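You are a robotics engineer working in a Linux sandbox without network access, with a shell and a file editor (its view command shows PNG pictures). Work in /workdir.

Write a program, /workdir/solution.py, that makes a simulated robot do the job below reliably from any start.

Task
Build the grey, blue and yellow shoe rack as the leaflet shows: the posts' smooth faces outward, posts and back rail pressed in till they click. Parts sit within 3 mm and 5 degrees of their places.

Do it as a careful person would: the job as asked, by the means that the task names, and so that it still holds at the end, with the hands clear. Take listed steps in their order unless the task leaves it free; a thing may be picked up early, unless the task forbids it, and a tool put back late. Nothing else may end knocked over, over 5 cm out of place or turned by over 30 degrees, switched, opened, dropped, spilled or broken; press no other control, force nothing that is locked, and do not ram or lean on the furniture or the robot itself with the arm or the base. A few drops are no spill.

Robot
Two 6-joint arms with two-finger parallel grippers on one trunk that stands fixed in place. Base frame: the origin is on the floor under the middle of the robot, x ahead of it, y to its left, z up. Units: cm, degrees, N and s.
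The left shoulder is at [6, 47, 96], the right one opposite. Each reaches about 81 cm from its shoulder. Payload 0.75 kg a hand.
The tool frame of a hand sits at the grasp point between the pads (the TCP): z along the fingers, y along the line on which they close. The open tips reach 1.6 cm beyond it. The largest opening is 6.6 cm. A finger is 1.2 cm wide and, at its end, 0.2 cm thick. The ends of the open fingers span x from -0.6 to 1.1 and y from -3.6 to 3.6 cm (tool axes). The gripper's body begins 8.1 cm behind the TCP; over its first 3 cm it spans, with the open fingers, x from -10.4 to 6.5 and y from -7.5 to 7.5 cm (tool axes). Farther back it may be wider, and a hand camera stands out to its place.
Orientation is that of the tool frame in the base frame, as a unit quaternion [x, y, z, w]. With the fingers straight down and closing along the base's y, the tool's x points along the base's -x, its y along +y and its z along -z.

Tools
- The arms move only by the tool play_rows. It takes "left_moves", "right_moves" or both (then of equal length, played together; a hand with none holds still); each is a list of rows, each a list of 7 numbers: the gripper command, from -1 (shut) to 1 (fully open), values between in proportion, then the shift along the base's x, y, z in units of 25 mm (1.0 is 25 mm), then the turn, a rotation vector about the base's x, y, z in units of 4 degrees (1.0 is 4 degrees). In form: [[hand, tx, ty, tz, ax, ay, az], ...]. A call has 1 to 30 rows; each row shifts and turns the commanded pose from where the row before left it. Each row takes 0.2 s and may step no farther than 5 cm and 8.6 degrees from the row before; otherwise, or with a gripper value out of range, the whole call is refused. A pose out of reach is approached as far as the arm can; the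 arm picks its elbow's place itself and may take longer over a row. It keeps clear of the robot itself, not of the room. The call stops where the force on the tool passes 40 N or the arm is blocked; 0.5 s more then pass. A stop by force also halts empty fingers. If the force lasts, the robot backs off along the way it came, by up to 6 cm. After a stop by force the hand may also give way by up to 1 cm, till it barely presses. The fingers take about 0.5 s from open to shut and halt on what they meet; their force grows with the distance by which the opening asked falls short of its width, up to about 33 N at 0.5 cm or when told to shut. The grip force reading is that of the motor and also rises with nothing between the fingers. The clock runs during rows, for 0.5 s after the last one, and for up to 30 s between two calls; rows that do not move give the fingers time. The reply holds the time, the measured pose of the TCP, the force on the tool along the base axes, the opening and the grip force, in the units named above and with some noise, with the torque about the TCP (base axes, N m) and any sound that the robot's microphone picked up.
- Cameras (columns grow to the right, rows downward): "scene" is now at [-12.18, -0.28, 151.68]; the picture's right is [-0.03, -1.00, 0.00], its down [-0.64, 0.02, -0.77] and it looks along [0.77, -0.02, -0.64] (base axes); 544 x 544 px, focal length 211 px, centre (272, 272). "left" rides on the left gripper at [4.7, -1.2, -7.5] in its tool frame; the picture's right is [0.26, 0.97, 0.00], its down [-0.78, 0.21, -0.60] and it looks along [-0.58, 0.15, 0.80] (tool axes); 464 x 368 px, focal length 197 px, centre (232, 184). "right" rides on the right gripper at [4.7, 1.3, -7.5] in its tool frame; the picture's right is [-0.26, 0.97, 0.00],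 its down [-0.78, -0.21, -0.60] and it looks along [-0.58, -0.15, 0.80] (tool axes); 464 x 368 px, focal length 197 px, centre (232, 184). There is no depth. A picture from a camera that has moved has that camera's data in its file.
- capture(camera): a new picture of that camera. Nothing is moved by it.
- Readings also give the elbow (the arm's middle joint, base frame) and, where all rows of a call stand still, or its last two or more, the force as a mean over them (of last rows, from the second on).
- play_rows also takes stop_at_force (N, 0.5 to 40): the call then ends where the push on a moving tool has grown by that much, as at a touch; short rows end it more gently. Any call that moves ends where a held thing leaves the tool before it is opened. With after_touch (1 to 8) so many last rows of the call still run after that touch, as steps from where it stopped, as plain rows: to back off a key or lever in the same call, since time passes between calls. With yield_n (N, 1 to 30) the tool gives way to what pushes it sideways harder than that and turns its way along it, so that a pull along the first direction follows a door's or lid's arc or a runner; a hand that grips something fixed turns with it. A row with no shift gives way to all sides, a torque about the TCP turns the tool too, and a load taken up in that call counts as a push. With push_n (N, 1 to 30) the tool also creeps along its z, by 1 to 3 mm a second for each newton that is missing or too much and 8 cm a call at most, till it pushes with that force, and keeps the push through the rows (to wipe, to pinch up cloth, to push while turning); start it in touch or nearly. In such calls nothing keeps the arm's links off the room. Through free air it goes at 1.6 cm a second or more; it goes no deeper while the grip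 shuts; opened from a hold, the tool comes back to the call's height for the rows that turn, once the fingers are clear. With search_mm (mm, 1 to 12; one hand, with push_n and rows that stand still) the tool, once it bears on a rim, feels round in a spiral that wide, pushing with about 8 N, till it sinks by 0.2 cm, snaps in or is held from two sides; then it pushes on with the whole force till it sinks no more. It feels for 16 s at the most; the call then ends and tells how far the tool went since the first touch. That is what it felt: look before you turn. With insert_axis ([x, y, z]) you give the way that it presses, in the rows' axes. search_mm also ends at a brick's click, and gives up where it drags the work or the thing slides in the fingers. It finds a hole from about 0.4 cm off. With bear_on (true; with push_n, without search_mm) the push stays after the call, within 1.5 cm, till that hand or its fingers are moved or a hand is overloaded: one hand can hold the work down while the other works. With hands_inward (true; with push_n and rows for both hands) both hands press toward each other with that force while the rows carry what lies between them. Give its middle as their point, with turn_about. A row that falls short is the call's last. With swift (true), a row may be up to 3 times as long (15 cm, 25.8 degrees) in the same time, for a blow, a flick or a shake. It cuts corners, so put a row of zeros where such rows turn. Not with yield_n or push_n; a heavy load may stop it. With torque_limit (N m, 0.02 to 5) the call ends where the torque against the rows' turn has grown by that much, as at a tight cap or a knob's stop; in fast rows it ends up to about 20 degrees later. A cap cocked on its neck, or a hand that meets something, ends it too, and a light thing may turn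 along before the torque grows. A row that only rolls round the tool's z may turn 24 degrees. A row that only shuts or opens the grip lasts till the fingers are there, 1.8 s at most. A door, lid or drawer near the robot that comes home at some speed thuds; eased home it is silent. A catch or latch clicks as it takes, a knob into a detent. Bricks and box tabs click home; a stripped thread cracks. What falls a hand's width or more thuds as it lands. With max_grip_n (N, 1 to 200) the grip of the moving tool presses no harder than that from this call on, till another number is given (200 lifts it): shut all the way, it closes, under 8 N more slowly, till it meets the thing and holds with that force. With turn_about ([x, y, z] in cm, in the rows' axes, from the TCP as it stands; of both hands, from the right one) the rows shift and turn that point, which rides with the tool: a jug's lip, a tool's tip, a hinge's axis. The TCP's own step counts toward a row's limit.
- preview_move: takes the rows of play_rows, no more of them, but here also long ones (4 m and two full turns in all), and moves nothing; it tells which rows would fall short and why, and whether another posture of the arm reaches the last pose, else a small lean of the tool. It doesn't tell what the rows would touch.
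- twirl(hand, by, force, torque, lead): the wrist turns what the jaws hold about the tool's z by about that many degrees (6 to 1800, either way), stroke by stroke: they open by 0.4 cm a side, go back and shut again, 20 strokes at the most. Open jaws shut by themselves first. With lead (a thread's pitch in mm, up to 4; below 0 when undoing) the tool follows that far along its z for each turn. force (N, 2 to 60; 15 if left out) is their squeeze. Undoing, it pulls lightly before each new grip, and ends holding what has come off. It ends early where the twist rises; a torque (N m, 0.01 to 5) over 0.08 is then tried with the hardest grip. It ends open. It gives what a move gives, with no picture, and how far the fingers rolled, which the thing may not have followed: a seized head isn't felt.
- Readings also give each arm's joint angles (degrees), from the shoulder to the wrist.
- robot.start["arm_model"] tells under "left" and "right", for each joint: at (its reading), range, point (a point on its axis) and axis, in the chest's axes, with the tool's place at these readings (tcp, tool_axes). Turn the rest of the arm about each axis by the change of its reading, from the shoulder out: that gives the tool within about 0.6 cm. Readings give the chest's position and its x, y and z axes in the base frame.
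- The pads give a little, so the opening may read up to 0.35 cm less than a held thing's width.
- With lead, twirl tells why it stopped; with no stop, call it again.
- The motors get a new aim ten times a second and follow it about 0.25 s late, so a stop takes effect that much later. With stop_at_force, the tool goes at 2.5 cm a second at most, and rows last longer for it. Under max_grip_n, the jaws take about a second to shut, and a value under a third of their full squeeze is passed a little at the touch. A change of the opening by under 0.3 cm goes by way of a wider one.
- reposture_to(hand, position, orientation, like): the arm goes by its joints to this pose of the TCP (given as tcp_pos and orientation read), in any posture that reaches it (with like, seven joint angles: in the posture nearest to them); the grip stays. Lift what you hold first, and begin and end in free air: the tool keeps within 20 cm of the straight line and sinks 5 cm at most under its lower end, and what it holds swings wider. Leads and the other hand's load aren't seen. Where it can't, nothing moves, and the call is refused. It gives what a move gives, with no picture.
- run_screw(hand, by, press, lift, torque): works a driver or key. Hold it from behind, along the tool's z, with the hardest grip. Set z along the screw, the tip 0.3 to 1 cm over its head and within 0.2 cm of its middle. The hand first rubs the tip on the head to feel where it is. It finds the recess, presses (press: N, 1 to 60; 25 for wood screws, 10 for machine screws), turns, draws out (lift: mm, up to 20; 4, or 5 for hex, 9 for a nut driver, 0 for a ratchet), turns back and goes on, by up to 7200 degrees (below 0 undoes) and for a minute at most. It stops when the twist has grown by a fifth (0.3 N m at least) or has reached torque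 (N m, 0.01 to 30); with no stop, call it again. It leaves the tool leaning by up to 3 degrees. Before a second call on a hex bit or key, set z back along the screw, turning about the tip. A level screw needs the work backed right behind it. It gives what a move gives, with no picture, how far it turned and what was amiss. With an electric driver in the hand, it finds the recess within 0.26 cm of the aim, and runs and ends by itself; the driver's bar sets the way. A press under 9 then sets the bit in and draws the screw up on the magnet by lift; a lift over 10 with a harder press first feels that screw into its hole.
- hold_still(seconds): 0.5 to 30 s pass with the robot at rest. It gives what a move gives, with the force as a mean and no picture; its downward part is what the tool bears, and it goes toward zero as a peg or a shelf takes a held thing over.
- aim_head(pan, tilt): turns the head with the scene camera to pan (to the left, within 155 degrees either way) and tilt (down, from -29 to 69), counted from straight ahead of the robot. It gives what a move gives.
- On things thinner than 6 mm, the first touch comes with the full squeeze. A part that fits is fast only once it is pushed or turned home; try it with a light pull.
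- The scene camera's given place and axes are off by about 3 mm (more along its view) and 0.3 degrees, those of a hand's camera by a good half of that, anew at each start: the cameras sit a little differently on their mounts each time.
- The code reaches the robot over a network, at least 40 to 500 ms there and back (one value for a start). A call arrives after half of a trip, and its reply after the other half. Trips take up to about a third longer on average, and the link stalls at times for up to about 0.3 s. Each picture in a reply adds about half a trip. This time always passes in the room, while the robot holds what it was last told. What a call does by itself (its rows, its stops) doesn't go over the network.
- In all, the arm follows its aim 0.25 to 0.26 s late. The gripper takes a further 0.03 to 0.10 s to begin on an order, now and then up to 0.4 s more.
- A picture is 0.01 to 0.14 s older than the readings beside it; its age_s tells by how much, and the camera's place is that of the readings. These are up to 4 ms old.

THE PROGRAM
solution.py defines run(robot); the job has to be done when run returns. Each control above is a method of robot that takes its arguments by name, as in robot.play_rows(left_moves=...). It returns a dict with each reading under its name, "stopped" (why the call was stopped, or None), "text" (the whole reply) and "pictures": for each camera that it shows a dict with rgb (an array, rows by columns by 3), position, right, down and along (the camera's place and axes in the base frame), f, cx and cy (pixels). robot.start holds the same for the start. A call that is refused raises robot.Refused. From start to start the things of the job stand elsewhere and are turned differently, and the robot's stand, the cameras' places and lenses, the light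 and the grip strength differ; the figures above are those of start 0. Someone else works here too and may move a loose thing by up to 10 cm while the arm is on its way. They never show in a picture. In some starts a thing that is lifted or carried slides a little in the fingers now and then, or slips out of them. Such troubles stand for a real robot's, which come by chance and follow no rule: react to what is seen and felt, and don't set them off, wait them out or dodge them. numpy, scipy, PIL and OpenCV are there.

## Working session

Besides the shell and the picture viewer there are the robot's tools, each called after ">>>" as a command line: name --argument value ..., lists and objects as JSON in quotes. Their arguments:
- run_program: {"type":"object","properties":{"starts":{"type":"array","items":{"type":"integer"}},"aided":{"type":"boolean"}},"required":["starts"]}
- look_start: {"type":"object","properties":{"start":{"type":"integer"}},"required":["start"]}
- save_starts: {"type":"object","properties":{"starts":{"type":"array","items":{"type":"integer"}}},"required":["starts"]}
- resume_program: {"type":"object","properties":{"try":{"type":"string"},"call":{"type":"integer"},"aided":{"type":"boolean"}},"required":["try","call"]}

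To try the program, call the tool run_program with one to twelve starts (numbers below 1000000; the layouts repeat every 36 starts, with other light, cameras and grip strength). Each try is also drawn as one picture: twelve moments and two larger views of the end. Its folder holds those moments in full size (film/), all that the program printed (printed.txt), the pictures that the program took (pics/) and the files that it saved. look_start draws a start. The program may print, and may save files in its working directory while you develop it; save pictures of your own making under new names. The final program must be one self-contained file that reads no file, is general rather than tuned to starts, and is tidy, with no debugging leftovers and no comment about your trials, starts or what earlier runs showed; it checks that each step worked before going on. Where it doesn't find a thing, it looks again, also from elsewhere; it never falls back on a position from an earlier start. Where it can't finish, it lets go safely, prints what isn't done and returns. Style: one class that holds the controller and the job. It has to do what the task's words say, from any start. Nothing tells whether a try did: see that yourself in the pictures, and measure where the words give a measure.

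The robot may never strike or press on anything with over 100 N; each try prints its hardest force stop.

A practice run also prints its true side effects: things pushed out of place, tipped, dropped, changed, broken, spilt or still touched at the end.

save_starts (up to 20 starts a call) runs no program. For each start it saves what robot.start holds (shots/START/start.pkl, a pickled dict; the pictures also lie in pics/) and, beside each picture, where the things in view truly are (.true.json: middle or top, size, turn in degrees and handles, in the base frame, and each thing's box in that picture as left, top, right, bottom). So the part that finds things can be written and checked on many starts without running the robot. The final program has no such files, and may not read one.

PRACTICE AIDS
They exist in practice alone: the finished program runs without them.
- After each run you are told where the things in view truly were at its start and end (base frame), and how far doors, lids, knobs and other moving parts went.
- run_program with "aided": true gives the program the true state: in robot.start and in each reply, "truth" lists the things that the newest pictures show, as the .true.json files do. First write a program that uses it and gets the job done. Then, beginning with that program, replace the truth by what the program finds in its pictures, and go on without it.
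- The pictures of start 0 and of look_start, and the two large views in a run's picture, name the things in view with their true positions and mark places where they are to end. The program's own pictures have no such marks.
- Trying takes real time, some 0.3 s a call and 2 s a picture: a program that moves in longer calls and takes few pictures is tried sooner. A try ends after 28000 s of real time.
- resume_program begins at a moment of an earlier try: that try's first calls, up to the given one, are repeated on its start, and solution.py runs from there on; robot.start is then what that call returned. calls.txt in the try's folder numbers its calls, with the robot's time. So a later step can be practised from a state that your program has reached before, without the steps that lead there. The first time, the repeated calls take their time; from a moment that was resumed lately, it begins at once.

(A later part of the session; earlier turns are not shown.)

```bash
cd /workdir && ls && wc -l src/*.py && cat dev/mk.sh && python3 dev/wrap.py | head -40
```

```text
dev
pics
runs
shots
solution.py
src
start0
   210 src/a_geom.py
   353 src/b_see.py
   160 src/c_arm.py
   303 src/d_kit.py
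   337 src/e_core.py
   157 src/f_plan.py
   213 src/g_hands.py
   202 src/h_fit.py
   129 src/i_survey.py
   153 src/j_find.py
   321 src/k_base.py
  2538 total
#!/bin/bash
# mk.sh experiment-file : build a development solution.py
cd /workdir; cat src/*.py dev/tail.py "$@" > solution.py; python3 -c "import ast;ast.parse(open('solution.py').read())"
src/b_see.py     """Weighted evidence (-1 to 1), and its weight, that a post at T shows ribs on its inner face and none on its outer."""
src/c_arm.py     Two trees grow toward each other; the clearance asked for is less near tight ends, and shrinks if they fail to meet."""
src/d_kit.py     """Grips from rows (point, way of the fingers, closing line, width, cost to hold, cost to press in), each both ways up."""
src/d_kit.py     """Tool poses for taking a resting part. It may be met at a slant round its long axis, since it rolls straight as the
rc/e_core.py         """Take a new tool pose as read. Its joints are off by fixed zero errors and by play that changes as they move."""
rc/f_plan.py         """The cheapest chain of grips, from hand to hand, that brings a part to one of the goals (each a list of poses)."""
c/g_hands.py         """Bring an open hand before its grip on a part and look. Tells whether the part is still as the step took it to be."""
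src/h_fit.py         # If it doesn't click where the hand has got to, the part has swung in the fingers, and the hand goes back over the holes.
src/h_fit.py         """A side post's outline is the same both ways round; make sure that its ribs aren't on the face to go outward."""
src/h_fit.py         """With empty hands, look again at loose parts that may have been moved, and take off the rack any that lie on it."""
src/h_fit.py         """Rest a shelf on the posts' tabs and circle it about till it drops over them. Where it stays up, it goes first next time."""
src/h_fit.py         aim = lambda x, y, z, share=1: place(x, y, z + 0.2 * share * norm(lean)) @ frame(rotation=rot(share * lean)) @ inv(shelf.T)
rc/k_base.py         """The loose parts that the grey shelf would meet on its course, or that the rack would later make hard to get at."""
rc/k_base.py                 if self.holder(thing) or slabs and room(joined(slabs)) < 1.2 or thing.colour != 'grey' and room(carried(poses[-1], self.base.solid)) < 5:
rc/k_base.py         """Random ways to hold the shut hand, tips down, with the lowest point at the origin; and the hand's spheres in each."""
rc/k_base.py         """Press the shut fingertips on one of some points on top of a resting thing, and draw it along by the first shift that can be made."""
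rc/k_base.py         """For each hand, tool poses by which the shut fingertips come to bear on opposite edges of the grey shelf, go with it
rc/k_base.py         """Turn the grey shelf between the fingertips of both hands, to the first of the poses that they can get it to."""
```

```bash
cd /workdir && cat src/a_geom.py src/b_see.py
```

```text
from contextlib import suppress
from functools import cache, lru_cache
from itertools import product, takewhile
from types import SimpleNamespace

import cv2
import numpy as np
from scipy.linalg import block_diag
from scipy.ndimage import gaussian_filter
from scipy.sparse.csgraph import dijkstra
from scipy.spatial.transform import Rotation

EX, EY, EZ = np.eye(3)


class Trouble(Exception):
    """A step did not work out."""


class Rec(SimpleNamespace):
    """A plain record, told from others by identity."""
    __eq__, __ne__, __hash__ = object.__eq__, object.__ne__, object.__hash__


# ---------------------------------------------------------------- poses

def rot(vector):
    """Rotation matrix of a rotation vector in degrees."""
    return cv2.Rodrigues(np.radians(np.asarray(vector, float)))[0]


def rotvec(matrix):
    return Rotation.from_matrix(matrix[:3, :3]).as_rotvec(degrees=True)


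def frame(position=(0, 0, 0), rotation=None):
    """Pose matrices (any leading shape) of positions and rotations."""
    position, rotation = np.asarray(position, float), np.eye(3) if rotation is None else rotation
    T = np.zeros(np.broadcast_shapes(position.shape[:-1], rotation.shape[:-2]) + (4, 4))
    T[..., :3, :3], T[..., :3, 3], T[..., 3, 3] = rotation, position, 1
    return T


def upright(x, y, z, yaw=0.0):
    return frame((x, y, z), rot((0, 0, yaw)))


def inv(T):
    back = np.swapaxes(T[..., :3, :3], -1, -2)
    return frame(-(back @ T[..., :3, 3:])[..., 0], back)


def apply(T, points):
    """Points moved by a pose; a stack of poses gives a stack of point sets."""
    shift = T[:3, 3] if T.ndim == 2 else T[..., None, :3, 3]
    return np.asarray(points, float) @ np.swapaxes(T[..., :3, :3], -1, -2) + shift


def moved(T, shift=(0, 0, 0), turn=(0, 0, 0), about=None):
    """T shifted and turned along the base axes; the turn is about its origin or the given point."""
    pivot = T[:3, 3] if about is None else np.asarray(about, float)
    R = rot(turn)
    return frame(pivot + R @ (T[:3, 3] - pivot) + shift, R @ T[:3, :3])


def gap(A, B):
    """Shift (cm) and turn (degrees) that take pose A to pose B, in the base axes."""
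    return B[:3, 3] - A[:3, 3], rotvec(B[:3, :3] @ A[:3, :3].T)


def between(A, B, share):
    shift, turn = gap(A, B)
    return moved(A, share * shift, share * turn)


def norm(v):
    return np.linalg.norm(v, axis=-1)


def unit(v):
    v = np.asarray(v, float)
    return v / np.maximum(norm(v), 1e-12)[..., None]


def yaw_of(T):
    return np.degrees(np.arctan2(T[1, 0] - T[0, 1], T[0, 0] + T[1, 1]))


def tilt_of(T):
    return np.degrees(np.arccos(np.clip(T[2, 2], -1, 1)))


def wrap(angle):
    return (angle + 180) % 360 - 180


# ---------------------------------------------------------------- meshes

def loft(rings):
    """Closed surface through a stack of rings; ring points i and -1-i face each other."""
    rings = np.asarray(rings, float)
    n, m = rings.shape[:2]
    faces = []
    for k in range(n - 1):
        for i in range(m):
            a, b = k * m + i, k * m + (i + 1) % m
            faces += [(a, b, b + m), (a, b + m, a + m)]
    top = (n - 1) * m
    for i in range(m // 2 - 1):
        a, b, c, d = i, i + 1, m - 2 - i, m - 1 - i
        faces += [(a, c, b), (a, d, c), (top + a, top + b, top + c), (top + a, top + c, top + d)]
    V, F = rings.reshape(-1, 3), np.array(faces)
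    if np.einsum('ij,ij', V[F[:, 0]], np.cross(V[F[:, 1]], V[F[:, 2]])) < 0:
        F = F[:, ::-1]
    return V, F


def prism(outline, z0, z1):
    return loft([[(x, y, z) for x, y in outline] for z in (z0, z1)])


def block(x0, x1, y0, y1, z0, z1):
    return prism([(x0, y0), (x1, y0), (x1, y1), (x0, y1)], z0, z1)


def mesh(pieces, marks=()):
    """Triangles with their edges; marks are outlines of dark openings, counter-clockwise from outside."""
    starts = np.cumsum([0] + [len(v) for v, _ in pieces])
    V = np.vstack([v for v, _ in pieces])
    F = np.vstack([f + s for (_, f), s in zip(pieces, starts)])
    N = unit(np.cross(V[F[:, 1]] - V[F[:, 0]], V[F[:, 2]] - V[F[:, 0]]))
    owner = {(a, b): k for k, f in enumerate(F.tolist()) for a, b in zip(f, f[1:] + f[:1])}
    E = np.array([(a, b, k, owner[b, a]) for (a, b), k in owner.items() if a < b])
    left, right = N[E[:, 2]], N[E[:, 3]]
    bend = np.sum(left * right, 1)
    convex = np.sum(np.cross(left, right) * (V[E[:, 1]] - V[E[:, 0]]), 1) > 0
    keep = convex & (bend < 0.99999)
    ends, left, right, sharp = V[E[keep, :2]], left[keep], right[keep], bend[keep] < 0.6
    index = E[keep, :2]
    is_mark = np.zeros(len(ends), bool)
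    for outline in marks:
        P = np.asarray(outline, float)
        up = np.tile(unit(np.cross(P[1] - P[0], P[2] - P[1])), (len(P), 1))
        ids = len(V) + np.arange(len(P))
        V = np.vstack([V, P])
        index = np.vstack([index, np.column_stack([ids, np.roll(ids, -1)])])
        left, right = np.vstack([left, up]), np.vstack([right, up])
        sharp, is_mark = np.append(sharp, [True] * len(P)), np.append(is_mark, [True] * len(P))
    return Rec(V=V, F=F, N=N, index=index, left=left, right=right, sharp=sharp, mark=is_mark,
               middle=(V.min(0) + V.max(0)) / 2)


# ---------------------------------------------------------------- solids: sets of boxes, for clearance and shadows

def boxes(bounds, T=np.eye(4)):
    """Boxes from rows (x0, x1, y0, y1, z0, z1) given in the frame T."""
    bounds = np.array(bounds, float).reshape(-1, 3, 2)
    return Rec(T=T @ frame(bounds.mean(2)), half=np.abs(np.diff(bounds)[..., 0]) / 2)


def joined(solids):
    return Rec(T=np.concatenate([s.T for s in solids]), half=np.concatenate([s.half for s in solids]))


def carried(T, solid, grow=0.0):
    return Rec(T=T @ solid.T, half=solid.half + grow)


def beads(solid, least=0.3):
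    """Spheres (x, y, z, radius) that fill a solid."""
    found = []
    for T, half in zip(solid.T, solid.half):
        radius = max(half.min(), least)
        span = np.maximum(half - 0.9 * radius, 0)
        axes = [np.linspace(-s, s, int(np.ceil(s / radius - 0.3)) + 1) if s > 0.3 * radius else [0] for s in span]
        points = apply(T, np.stack(np.meshgrid(*axes), -1).reshape(-1, 3))
        found.append(np.column_stack([points, np.full(len(points), radius)]))
    return np.vstack(found)


def clearance(points, radii, solid, limit=4.0):
    """Least distance (up to the limit) between each set of spheres, points[k], and a solid."""
    flat = points.reshape(-1, 3).astype(np.float32)
    radii = np.broadcast_to(radii, points.shape[:-1]).reshape(-1).astype(np.float32)
    reach = np.einsum('kij,kj->ki', np.abs(solid.T[:, :3, :3]), solid.half) + limit + radii.max()
    low, high = solid.T[:, :3, 3] - reach, solid.T[:, :3, 3] + reach
    least, (x, y, z) = np.full(len(flat), limit, np.float32), np.ascontiguousarray(flat.T)
    for k in np.flatnonzero(np.all((low < (x.max(), y.max(), z.max())) & (high > (x.min(), y.min(), z.min())), 1)):
        (x0, y0, z0), (x1, y1, z1) = low[k].tolist(), high[k].tolist()
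        near = np.flatnonzero((z < z1) & (y > y0) & (y < y1) & (x > x0) & (x < x1) & (z > z0))
        out = np.abs(solid.T[k, :3, :3].T @ (flat[near] - solid.T[k, :3, 3]).T) - solid.half[k, :, None]
        distance = np.sqrt(np.sum(np.maximum(out, 0) ** 2, 0)) + np.minimum(out.max(0), 0)
        least[near] = np.minimum(least[near], distance - radii[near])
    return least.reshape(points.shape[:-1]).min(-1)


def shadowed(eye, points, solid, allowance=0.4):
    """Which points a solid hides from the eye; what lies just within its surface doesn't count."""
    rays = points - eye
    length = norm(rays)
    offset = solid.T[:, :3, 3] - eye
    along = offset @ (rays / length[:, None]).T
    k, i = np.nonzero(np.sum(offset ** 2, 1)[:, None] - along ** 2 < np.sum(solid.half ** 2, 1)[:, None])
    start = -np.einsum('ki,kij->kj', offset, solid.T[:, :3, :3])[k]
    step = np.einsum('ki,kij->kj', rays[i], solid.T[k, :3, :3]) + 1e-9
    a, b = (-solid.half[k] - start) / step, (solid.half[k] - start) / step
    enter, leave = np.minimum(a, b).max(1), np.maximum(a, b).min(1)
    hidden = np.zeros(len(points), bool)
    hidden[i[(enter < leave) & (leave > 0) & (enter < 1 - allowance / length[i])]] = True
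    return hidden


# ---------------------------------------------------------------- pictures

def ramp(value, low, high):
    return np.clip((value - low) / (high - low), 0, 1)


def camera_pose(picture):
    left, _, right = np.linalg.svd(np.column_stack([picture['right'], picture['down'], picture['along']]))
    return frame(picture['position'], left @ right)


def lens_of(picture):
    return Rec(f=picture['f'], centre=np.array([picture['cx'], picture['cy']]) - 0.5,
               size=np.array(picture['rgb'].shape[1::-1]))


def guess_grey(picture, bluish):
    """A first idea of the grey plastic's colour, from the cast on the robot's own dark parts."""
    rgb = picture['rgb'].astype(np.float32)
    cast = rgb[(rgb.max(2) > 20) & (rgb.max(2) < 80)].mean(0) + 3
    return (165 * cast / cast[1] * np.exp([-bluish, 0, bluish])).astype(np.float32)


def make_view(picture, grey):
    """A picture prepared for fitting; grey is the plastic's colour as this camera sees it."""
    rgb = picture['rgb']
    view = Rec(rgb=rgb, image=np.sqrt(rgb / np.float32(255)), T=camera_pose(picture),
               free=np.ones(rgb.shape[:2], np.float32),
               screens={}, **vars(lens_of(picture)))
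    paint(view, grey)
    return view


def paint(view, grey):
    """Work out for every pixel how well it matches each of the kit's colours."""
    red, green, blue = (np.log(cv2.GaussianBlur(view.rgb.astype(np.float32), (0, 0), 0.7) + 3)
                        - np.log(grey + 3)).transpose(2, 0, 1)
    cool, fresh = blue - red, 2 * green - red - blue
    is_blue = ramp(cool, 0.25, 0.5)
    is_yellow = ramp(-cool, 0.4, 0.55) * ramp(fresh, 0.3, 0.48)
    # A dark face takes on the warmth of what is round it.
    in_shade = ramp(np.exp(blue) - np.exp(red), -0.22, -0.14) * ramp(-green, 0.5, 0.8)
    is_grey = np.maximum(ramp(cool - 0.15 * np.maximum(green, -0.4), -0.12, -0.03), in_shade)
    is_grey *= (1 - is_blue) * ramp(-fresh, -0.5, -0.3) * ramp(green, -2.0, -1.5)
    is_grey *= 1 - ramp(view.rgb.min(2).astype(np.float32), 238, 250)
    is_wood = ramp(-cool, 0.25, 0.36) * (1 - is_yellow) * ramp(green, -1.0, -0.7) * ramp(fresh, -0.1, 0.0)
    dark = ramp(cv2.dilate(green, np.ones((9, 9))) - green, 0.2, 0.6)
    colours = {'blue': is_blue, 'yellow': is_yellow, 'grey': is_grey, 'wood': is_wood, 'hole': dark}
    view.colours = {name: value.astype(np.float32) for name, value in colours.items()}
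    blurred.cache_clear()


def clear_of_fingers(view, mount, width):
    """Mask of a hand camera's picture that leaves out its own fingers."""
    rings = ((1.6, -0.45, 0.85, 0, 0.25), (-3.6, -2.0, 2.3, 0.2, 2.3), (-4.6, -2.3, 2.6, 0.2, 2.8),
             (-5.6, -2.5, 2.6, 0.4, 2.8),
             (-7.5, -2, 2.3, 0.4, 2.8))
    free = np.ones(view.size[::-1], np.uint8)
    for s in (1, -1):
        corners = [(x, s * (width / 2 + y), z) for z, x0, x1, y0, y1 in rings for x in (x0, x1) for y in (y0, y1)]
        cv2.fillConvexPoly(free, cv2.convexHull(np.round(pixels(view, apply(inv(mount), corners))).astype(np.int32)), 0)
    return cv2.erode(free, np.ones((9, 9))).astype(np.float32)


@lru_cache(maxsize=56)
def blurred(view, name, scale):
    """A colour map, or the stack of edge maps for eight directions, smoothed over so many pixels."""
    if name != 'edges':
        return cv2.GaussianBlur(view.colours[name] * view.free, (0, 0), scale)
    if scale:
        return cv2.GaussianBlur(blurred(view, name, 0), (0, 0), scale)
    smooth = cv2.GaussianBlur(view.image, (0, 0), 0.8)
    gx, gy = cv2.Sobel(smooth, -1, 1, 0) / 8, cv2.Sobel(smooth, -1, 0, 1) / 8
    xx, xy, yy = [np.einsum('ijk,ijk->ij', a, b) for a, b in ((gx, gx), (gx, gy), (gy, gy))]
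    strength = np.sqrt(xx + yy)
    thin = strength / (0.012 + cv2.dilate(strength, np.ones((5, 5))))
    weight = thin ** 2 * view.free / np.maximum(np.hypot(xx - yy, 2 * xy), 1e-9)
    angle = np.arange(8) * np.pi / 4
    turns = np.array([np.cos(angle), np.sin(angle)], np.float32)
    return (255 * np.maximum(np.dstack([(xx - yy) * weight, 2 * xy * weight]) @ turns, 0) ** 2).astype(np.uint8)


def pixels(view, points):
    """Picture coordinates of points given in the camera's frame."""
    return points[..., :2] / np.maximum(points[..., 2:], 0.3) * view.f + view.centre


def lookup(image, uv):
    shape = uv.shape[:-1]
    if not uv.size:
        return np.zeros(shape + image.shape[2:], np.float32)
    grid = np.clip(uv, -9, 9999).astype(np.float32).reshape(-1, shape[-1], 2)
    return cv2.remap(image, grid, None, cv2.INTER_LINEAR,
                     borderMode=cv2.BORDER_REPLICATE).reshape(shape + image.shape[2:])


def inside(view, uv, margin=4):
    return np.all((uv > margin) & (uv < view.size - 1 - margin), -1)


def biggest_patch(view, colour, height, low, high):
    """Middle of the largest patch of a colour within bounds on a level plane."""
    x, y = np.meshgrid(np.arange(low[0], high[0], 0.5), np.arange(low[1], high[1], 0.5))
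    uv = pixels(view, apply(inv(view.T), np.dstack([x, y, np.full_like(x, height)])))
    mask = (lookup(view.colours[colour], uv) > 0.5) & inside(view, uv)
    mask = cv2.morphologyEx(cv2.morphologyEx(mask.astype(np.uint8), cv2.MORPH_CLOSE, np.ones((3, 3))), cv2.MORPH_OPEN,
                            np.ones((13, 13)))
    count, _, stats, middles = cv2.connectedComponentsWithStats(mask)
    if count < 2:
        raise Trouble(f'no {colour} shelf is to be seen')
    return np.r_[low + 0.5 * middles[1 + stats[1:, 4].argmax()], height]


def select(samples, keep):
    return Rec(**{name: value[keep] for name, value in vars(samples).items()})


def depth_at(view, shape, T, uv):
    """Depth of a mesh (at pose T in the base frame) along the rays through the pixels; inf where they miss it."""
    depth = np.full(len(uv), np.inf)
    T = inv(view.T) @ T
    X, some = apply(T, shape.V), np.arange(len(uv))
    if X[:, 2].min() > 0.5:
        corners = pixels(view, X)
        some = np.flatnonzero(np.all((uv >= corners.min(0)) & (uv <= corners.max(0)), 1))
    if not len(some) or X[:, 2].max() < 0:
        return depth
    tri, normal = X[shape.F], shape.N @ T[:3, :3].T
    offset = np.sum(normal * tri[:, 0], 1)
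    keep = (offset < 0) & (tri[:, :, 2].max(1) > 0)
    tri, normal, offset = tri[keep], normal[keep], offset[keep]
    rays = np.column_stack([(uv[some] - view.centre) / view.f, np.ones(len(some))]).astype(np.float32)
    sides = np.cross(np.roll(tri, -1, 1), tri).astype(np.float32)
    i, k = np.nonzero((rays @ sides[:, 0].T >= 0) & (rays @ sides[:, 1].T >= 0) & (rays @ sides[:, 2].T >= 0))
    np.minimum.at(depth, some[i], offset[k] / np.minimum(np.sum(rays[i] * normal[k], 1), -1e-9))
    return depth


def in_sight(view, points, skip=()):
    """Which points lie in the picture with no known thing, other than those to skip, in front of them."""
    X = apply(inv(view.T), points)
    uv = pixels(view, X)
    seen = inside(view, uv) & (X[:, 2] > 2) & (lookup(view.free, uv) > 0.9)
    screens = [solid for name, solid in view.screens.items() if name not in skip]
    if screens and seen.any():
        seen[seen] = ~shadowed(view.T[:3, 3], points[seen], joined(screens))
    return seen


RIM, CREASE, HOLE = range(3)


def outline(view, body, T, spacing):
    """Points along those edges of a body at pose T that the view shows."""
    shape, C = body.shape, inv(view.T) @ T
    eye = inv(C)[:3, 3]
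    A, B = shape.V[shape.index[:, 0]], shape.V[shape.index[:, 1]]
    front_l, front_r = np.sum((eye - A) * shape.left, 1) > 0, np.sum((eye - A) * shape.right, 1) > 0
    rim = front_l != front_r
    a, b = apply(C, A), apply(C, B)
    edges = np.flatnonzero((rim | (shape.sharp & front_l)) & (np.maximum(a[:, 2], b[:, 2]) > 2))
    a, b = a[edges], b[edges]
    length = norm(np.cross(b - a, unit(a + b))) * view.f / np.maximum((a[:, 2] + b[:, 2]) / 2, 5)
    length *= np.where(shape.mark[edges], max(1.0, spacing / 1.5), 1)
    count = np.diff(np.floor(np.r_[0, np.cumsum(length)] / spacing + 0.5)).astype(int)
    edge = np.repeat(edges, count)
    t = (np.arange(count.sum()) - np.repeat(np.cumsum(count) - count, count) + 0.5) / np.repeat(count, count)
    samples = Rec(point=A[edge] + t[:, None] * (B - A)[edge], edge=edge, t=t,
                  along=unit(B - A)[edge] * np.where(front_l[edge], 1, -1)[:, None],
                  kind=np.where(shape.mark[edge], HOLE, np.where(rim[edge], RIM, CREASE)))
    X, uv, normal, _ = placed(view, T, samples, np.zeros(3))
    seen = in_sight(view, apply(T, samples.point), [body.name])
    some = np.flatnonzero(seen)
    beside = uv + 0.3 * normal * (samples.kind == RIM)[:, None]
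    seen[some] = depth_at(view, shape, T, beside[some]) > X[some, 2] * 0.99 - 0.1
    return select(samples, seen)


def placed(view, T, samples, pivot):
    """Camera coordinates, pixels and outward normals of outline points, and how the points move along
    those normals as the body shifts (cm) and turns (degrees) about the pivot."""
    C = inv(view.T) @ T
    X = apply(C, samples.point)
    uv = pixels(view, X)
    tangent = unit(pixels(view, X + 0.01 * samples.along @ C[:3, :3].T) - uv)
    normal = np.column_stack([-tangent[:, 1], tangent[:, 0]])
    depth = np.maximum(X[:, 2:], 0.5)
    pull = np.column_stack([normal, -np.sum(normal * X[:, :2], 1) / depth[:, 0]]) * view.f / depth @ view.T[:3, :3].T
    return X, uv, normal, np.hstack([pull, np.radians(np.cross(apply(T, samples.point) - pivot, pull))])


def measure(view, colour, kind, uv, normal, reach):
    """Offset along the normal to the best edge within reach of each point, and the trust put in it."""
    offsets = np.arange(-reach - 2, reach + 2.01, 0.5)
    line, aside = uv[:, None] + offsets[:, None] * normal[:, None], normal[:, None, ::-1] * (1, -1)
    middle, flank_a, flank_b = (lookup(view.image, line + k * aside) for k in (0, 1, -1))
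    profile = (middle + flank_a + flank_b) / 3
    step = profile[:, 2:] - profile[:, :-2]
    strength = norm(step)
    peak = (strength[:, 3:-3] >= strength[:, 4:-2]) & (strength[:, 3:-3] >= strength[:, 2:-4])
    match = lookup(view.colours[colour], line)
    fitting = np.where((kind == RIM)[:, None], 0.35 + 0.65 * match[:, :-8] * (1 - 0.5 * match[:, 8:]), 0.7)
    fitting = np.where((kind == HOLE)[:, None], step[:, 3:-3].sum(-1) > 0, fitting)
    skew = norm(flank_a - flank_b)[:, 4:-4] / 2
    value = ramp(strength[:, 3:-3] - skew, 0.008, 0.05) * peak * fitting
    k = (value * np.exp(-(offsets[4:-4] / reach) ** 2)).argmax(1)
    i = np.arange(len(k))
    a, b, c = strength[i, k + 2], strength[i, k + 3], strength[i, k + 4]
    return offsets[k + 4] + np.clip(0.25 * (a - c) / np.minimum(a - 2 * b + c, -1e-6), -0.3, 0.3), value[i, k]


def stirred(T, twists, pivot):
    """Poses that come of T by twists (shift in cm, turn in degrees about the pivot, base axes)."""
    R = Rotation.from_rotvec(twists[..., 3:], degrees=True).as_matrix()
    return frame(pivot + twists[..., :3] + R @ (T[:3, 3] - pivot), R @ T[:3, :3])


def twist_to(T, goal, pivot):
    R = goal[:3, :3] @ T[:3, :3].T
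    return np.r_[goal[:3, 3] - pivot - R @ (T[:3, 3] - pivot), rotvec(R)]


def search(sights, cov, rng, count=2000):
    """Move the sights (a body at pose T in a view, each) together, within their joint spread cov,
    to where outlines and colours match best. Tells whether there was room to search."""
    outlines = [outline(s.view, s.body, s.T, 3) for s in sights]
    outlines = [select(samples, samples.kind != CREASE) for samples in outlines]
    shares = np.sqrt([len(samples.kind) for samples in outlines])
    if shares.max() < 3:
        return False
    sets, effect = [], np.zeros_like(cov)
    for k, (s, samples) in enumerate(zip(sights, outlines)):
        samples = select(samples, rng.permutation(len(samples.kind))[:int(180 * shares[k] / shares.sum())])
        if len(samples.kind):
            _, _, normal, slope = placed(s.view, s.T, samples, s.pivot)
            effect[6 * k:6 * k + 6, 6 * k:6 * k + 6] = slope.T @ slope
            sets.append((k, s, samples, normal))
    total, root = sum(len(samples.kind) for _, _, samples, _ in sets), np.linalg.cholesky(cov)
    power, ways = np.linalg.eigh(root.T @ effect @ root / total)
    if power.sum() < 1.5:
        return False
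    power, ways = power[power > 0.1], (root @ ways[:, power > 0.1]).T.reshape(-1, len(sights), 6)
    cloud = rng.normal(size=(count if power.sum() > 25 else count // 3, len(power)))
    cloud *= rng.uniform(0.5, 1.5, (len(cloud), 1))
    cloud[0] = 0
    for scale in [s for s in (6, 4, 3, 2, 1.4, 1, 1) if s <= max(np.sqrt(power.sum()) / 2.2, 1)]:
        score = -0.004 * total * np.sum(cloud ** 2, 1)
        for k, s, samples, normal in sets:
            score += likeness(s.view, s.body.colour, stirred(s.T, cloud @ ways[:, k], s.pivot), samples, normal, scale)
        best = cloud[np.argsort(-score)[:20]]
        steps = rng.normal(size=(600, len(power))) * rng.uniform(0.3, 1.6,
                                                                 (600, 1)) / np.sqrt(3 + 5 * power / scale ** 2)
        cloud = np.vstack([best, np.repeat(best, 30, 0) + steps])
    for k, s in enumerate(sights):
        s.T = stirred(s.T, best[0] @ ways[:, k], s.pivot)
    return True


def likeness(view, colour, poses, samples, normal, scale):
    """For each pose, how well the outline's points meet edges and the body's colour, at a blur of scale pixels."""
    C = (inv(view.T) @ poses).astype(np.float32)
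    x, y, z = (C[:, k, :3] @ samples.point.T.astype(np.float32) + C[:, k, 3:] for k in range(3))
    z = view.f / np.maximum(z, 1)
    (cx, cy), (width, height) = view.centre.tolist(), view.size.tolist()
    u, v = np.clip(x * z + cx, 0, width - 1), np.clip(y * z + cy, 0, height - 1)
    rim, (du, dv) = samples.kind == RIM, (normal.T * (scale + 0.6)).astype(np.float32)
    paint_map = blurred(view, colour, 0.7 * scale)
    score = cv2.remap(paint_map, u - du, v - dv,
                      cv2.INTER_LINEAR) - 0.8 * cv2.remap(paint_map, u + du, v + dv, cv2.INTER_LINEAR)
    score = score @ rim.astype(np.float32)
    if not rim.all():
        score += 1.5 * cv2.remap(blurred(view, 'hole', scale), u[:, ~rim], v[:, ~rim], cv2.INTER_LINEAR).sum(1)
    turn = np.round(np.arctan2(dv, du) * 8 / np.pi).astype(np.int32) % 8
    cell = ((v + 0.5).astype(np.int32) * width + (u + 0.5).astype(np.int32)) * 8 + turn
    return score + 1.5 / 255 * (1 + 0.8 * scale) ** 0.7 * blurred(view, 'edges', 0.8 * scale).take(cell).sum(1)


def refine(sights, cov, reaches=(3, 2.5, 2, 1.5)):
    """Least-squares fit of the sights' outlines to the edges, with the joint spread cov about their expected
    poses. Notes in each what its picture tells (info, pull) and the share of its outline that found an edge."""
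    outlines = [outline(s.view, s.body, s.T, 2.5) for s in sights]
    prior = np.linalg.inv(cov)
    for reach in reaches:
        for s, samples in zip(sights, outlines):
            _, uv, normal, s.slope = placed(s.view, s.T, samples, s.pivot)
            s.offset, s.trust = measure(s.view, s.body.colour, samples.kind, uv, normal, reach)
            # Neighbouring points err alike, so a long outline counts for less than its number of points.
            s.weight = s.trust * np.where(samples.kind == CREASE, 0.3, 1) / (0.7 + 0.004 * s.trust.sum())
        start = np.concatenate([twist_to(s.expected, s.T, s.pivot) for s in sights])
        change = np.zeros((len(sights), 6))
        for _ in range(4):
            for s, step in zip(sights, change):
                weighted = s.slope.T * s.weight / (1 + ((s.offset - s.slope @ step) / (0.4 * reach)) ** 2) ** 2
                s.info, s.pull = weighted @ s.slope, weighted @ s.offset
            change = np.linalg.solve(block_diag(*[s.info for s in sights]) + prior,
                                     np.concatenate([s.pull for s in sights]) - prior @ start).reshape(-1, 6)
        for s, step in zip(sights, change):
            s.T, s.pull, s.offset = stirred(s.T, step, s.pivot), s.pull - s.info @ step, s.offset - s.slope @ step
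    for s, samples in zip(sights, outlines):
        hit = (np.abs(s.offset) < 1) * ramp(s.trust, 0, 0.3)
        main, holes = samples.kind != CREASE, samples.kind == HOLE
        _, uv, normal, _ = placed(s.view, s.T, samples, s.pivot)
        s.painted = lookup(s.view.colours[s.body.colour], uv - 1.5 * normal)[main].sum()
        s.count, s.support, s.holes = main.sum(), hit[main].sum() / max(main.sum(),
                                                                        1), np.array([hit[holes].sum(), holes.sum()])


def silhouette(view, shape, T):
    """Mask of the pixels that a mesh covers."""
    mask, X = np.zeros(view.size[::-1], np.uint8), apply(inv(view.T) @ T, shape.V)
    corners = np.round(np.clip(pixels(view, X), -3000, 3000) * 4).astype(np.int32)
    front = np.sum((shape.N @ (view.T[:3, :3].T @ T[:3, :3]).T) * X[shape.F[:, 0]], 1) < 0
    for face in shape.F[front & (X[shape.F, 2].min(1) > 0.3)]:
        cv2.fillConvexPoly(mask, corners[face], 1, shift=2)
    return mask


def best_line(volume, length, slopes, rng):
    """Middle (in cells), direction and mean value of the line that lies best in a volume, at one of the slopes."""
    ways = np.array([rot((0, 0, yaw)) @ rot((0, -slope, 0)) @ EX for slope in slopes
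                     for yaw in range(0, 360, 10 + slope // 3)])
    middles = rng.permutation(np.argwhere(volume >= min(0.5 * volume.max(), volume.max())))[:1500]
    steps = np.round(ways[:, None] * np.linspace(-0.5, 0.5, 13)[:, None] * length).astype(int)
    cells = np.clip(middles[:, None, None] + steps, 0, np.array(volume.shape) - 1)
    score = volume[cells[..., 0], cells[..., 1], cells[..., 2]].mean(-1)
    i, k = np.unravel_index(score.argmax(), score.shape)
    middle, way, cells = middles[i], ways[k], np.argwhere(volume > 0.4 * score[i, k])
    for _ in range(2):
        along = (cells - middle) @ way
        near = cells[(np.abs(along) < length / 2 + 1) & (norm(cells - middle - np.outer(along, way)) < 2.8)]
        if len(near) > 20:
            weights = volume[tuple(near.T)] ** 2
            middle = weights @ near / weights.sum()
            way = np.linalg.eigh(np.cov(near.T, aweights=weights) + 8 * np.outer(ways[k], ways[k]))[1][:, 2]
    return middle, way, score[i, k]


def ribs_agree(view, thing, T):
    """Weighted evidence (-1 to 1), and its weight, that a post at T shows ribs on its inner face and none on its outer."""
    eye = apply(inv(T), view.T[:3, 3])
    facing = unit(eye - (0, 0, 6.5))[0]
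    weight = ramp(abs(facing), 0.4, 0.7) * ramp(-norm(eye), -50, -30)
    points = apply(T,
                   [(-0.05 if facing > 0 else -WALL, y, z) for y in (-0.5, 0, 0.5) for z in np.arange(2.0, 11.5, 0.4)])
    points = points[in_sight(view, points, [thing.name])]
    if len(points) < 30 or not weight:
        return np.zeros(2)
    uv = [pixels(view, apply(inv(view.T), points + step * T[:3, 2])) for step in (-0.35, 0, 0.35)]
    before, at, after = (np.log(lookup(view.image, spot).mean(1) + 0.05) for spot in uv)
    ribbed = 2 * ramp(np.log(np.median(np.abs(before + after - 2 * at)) + 1e-6), np.log(0.007), np.log(0.02)) - 1
    return np.array([ribbed * np.sign(-facing), 1]) * weight
```

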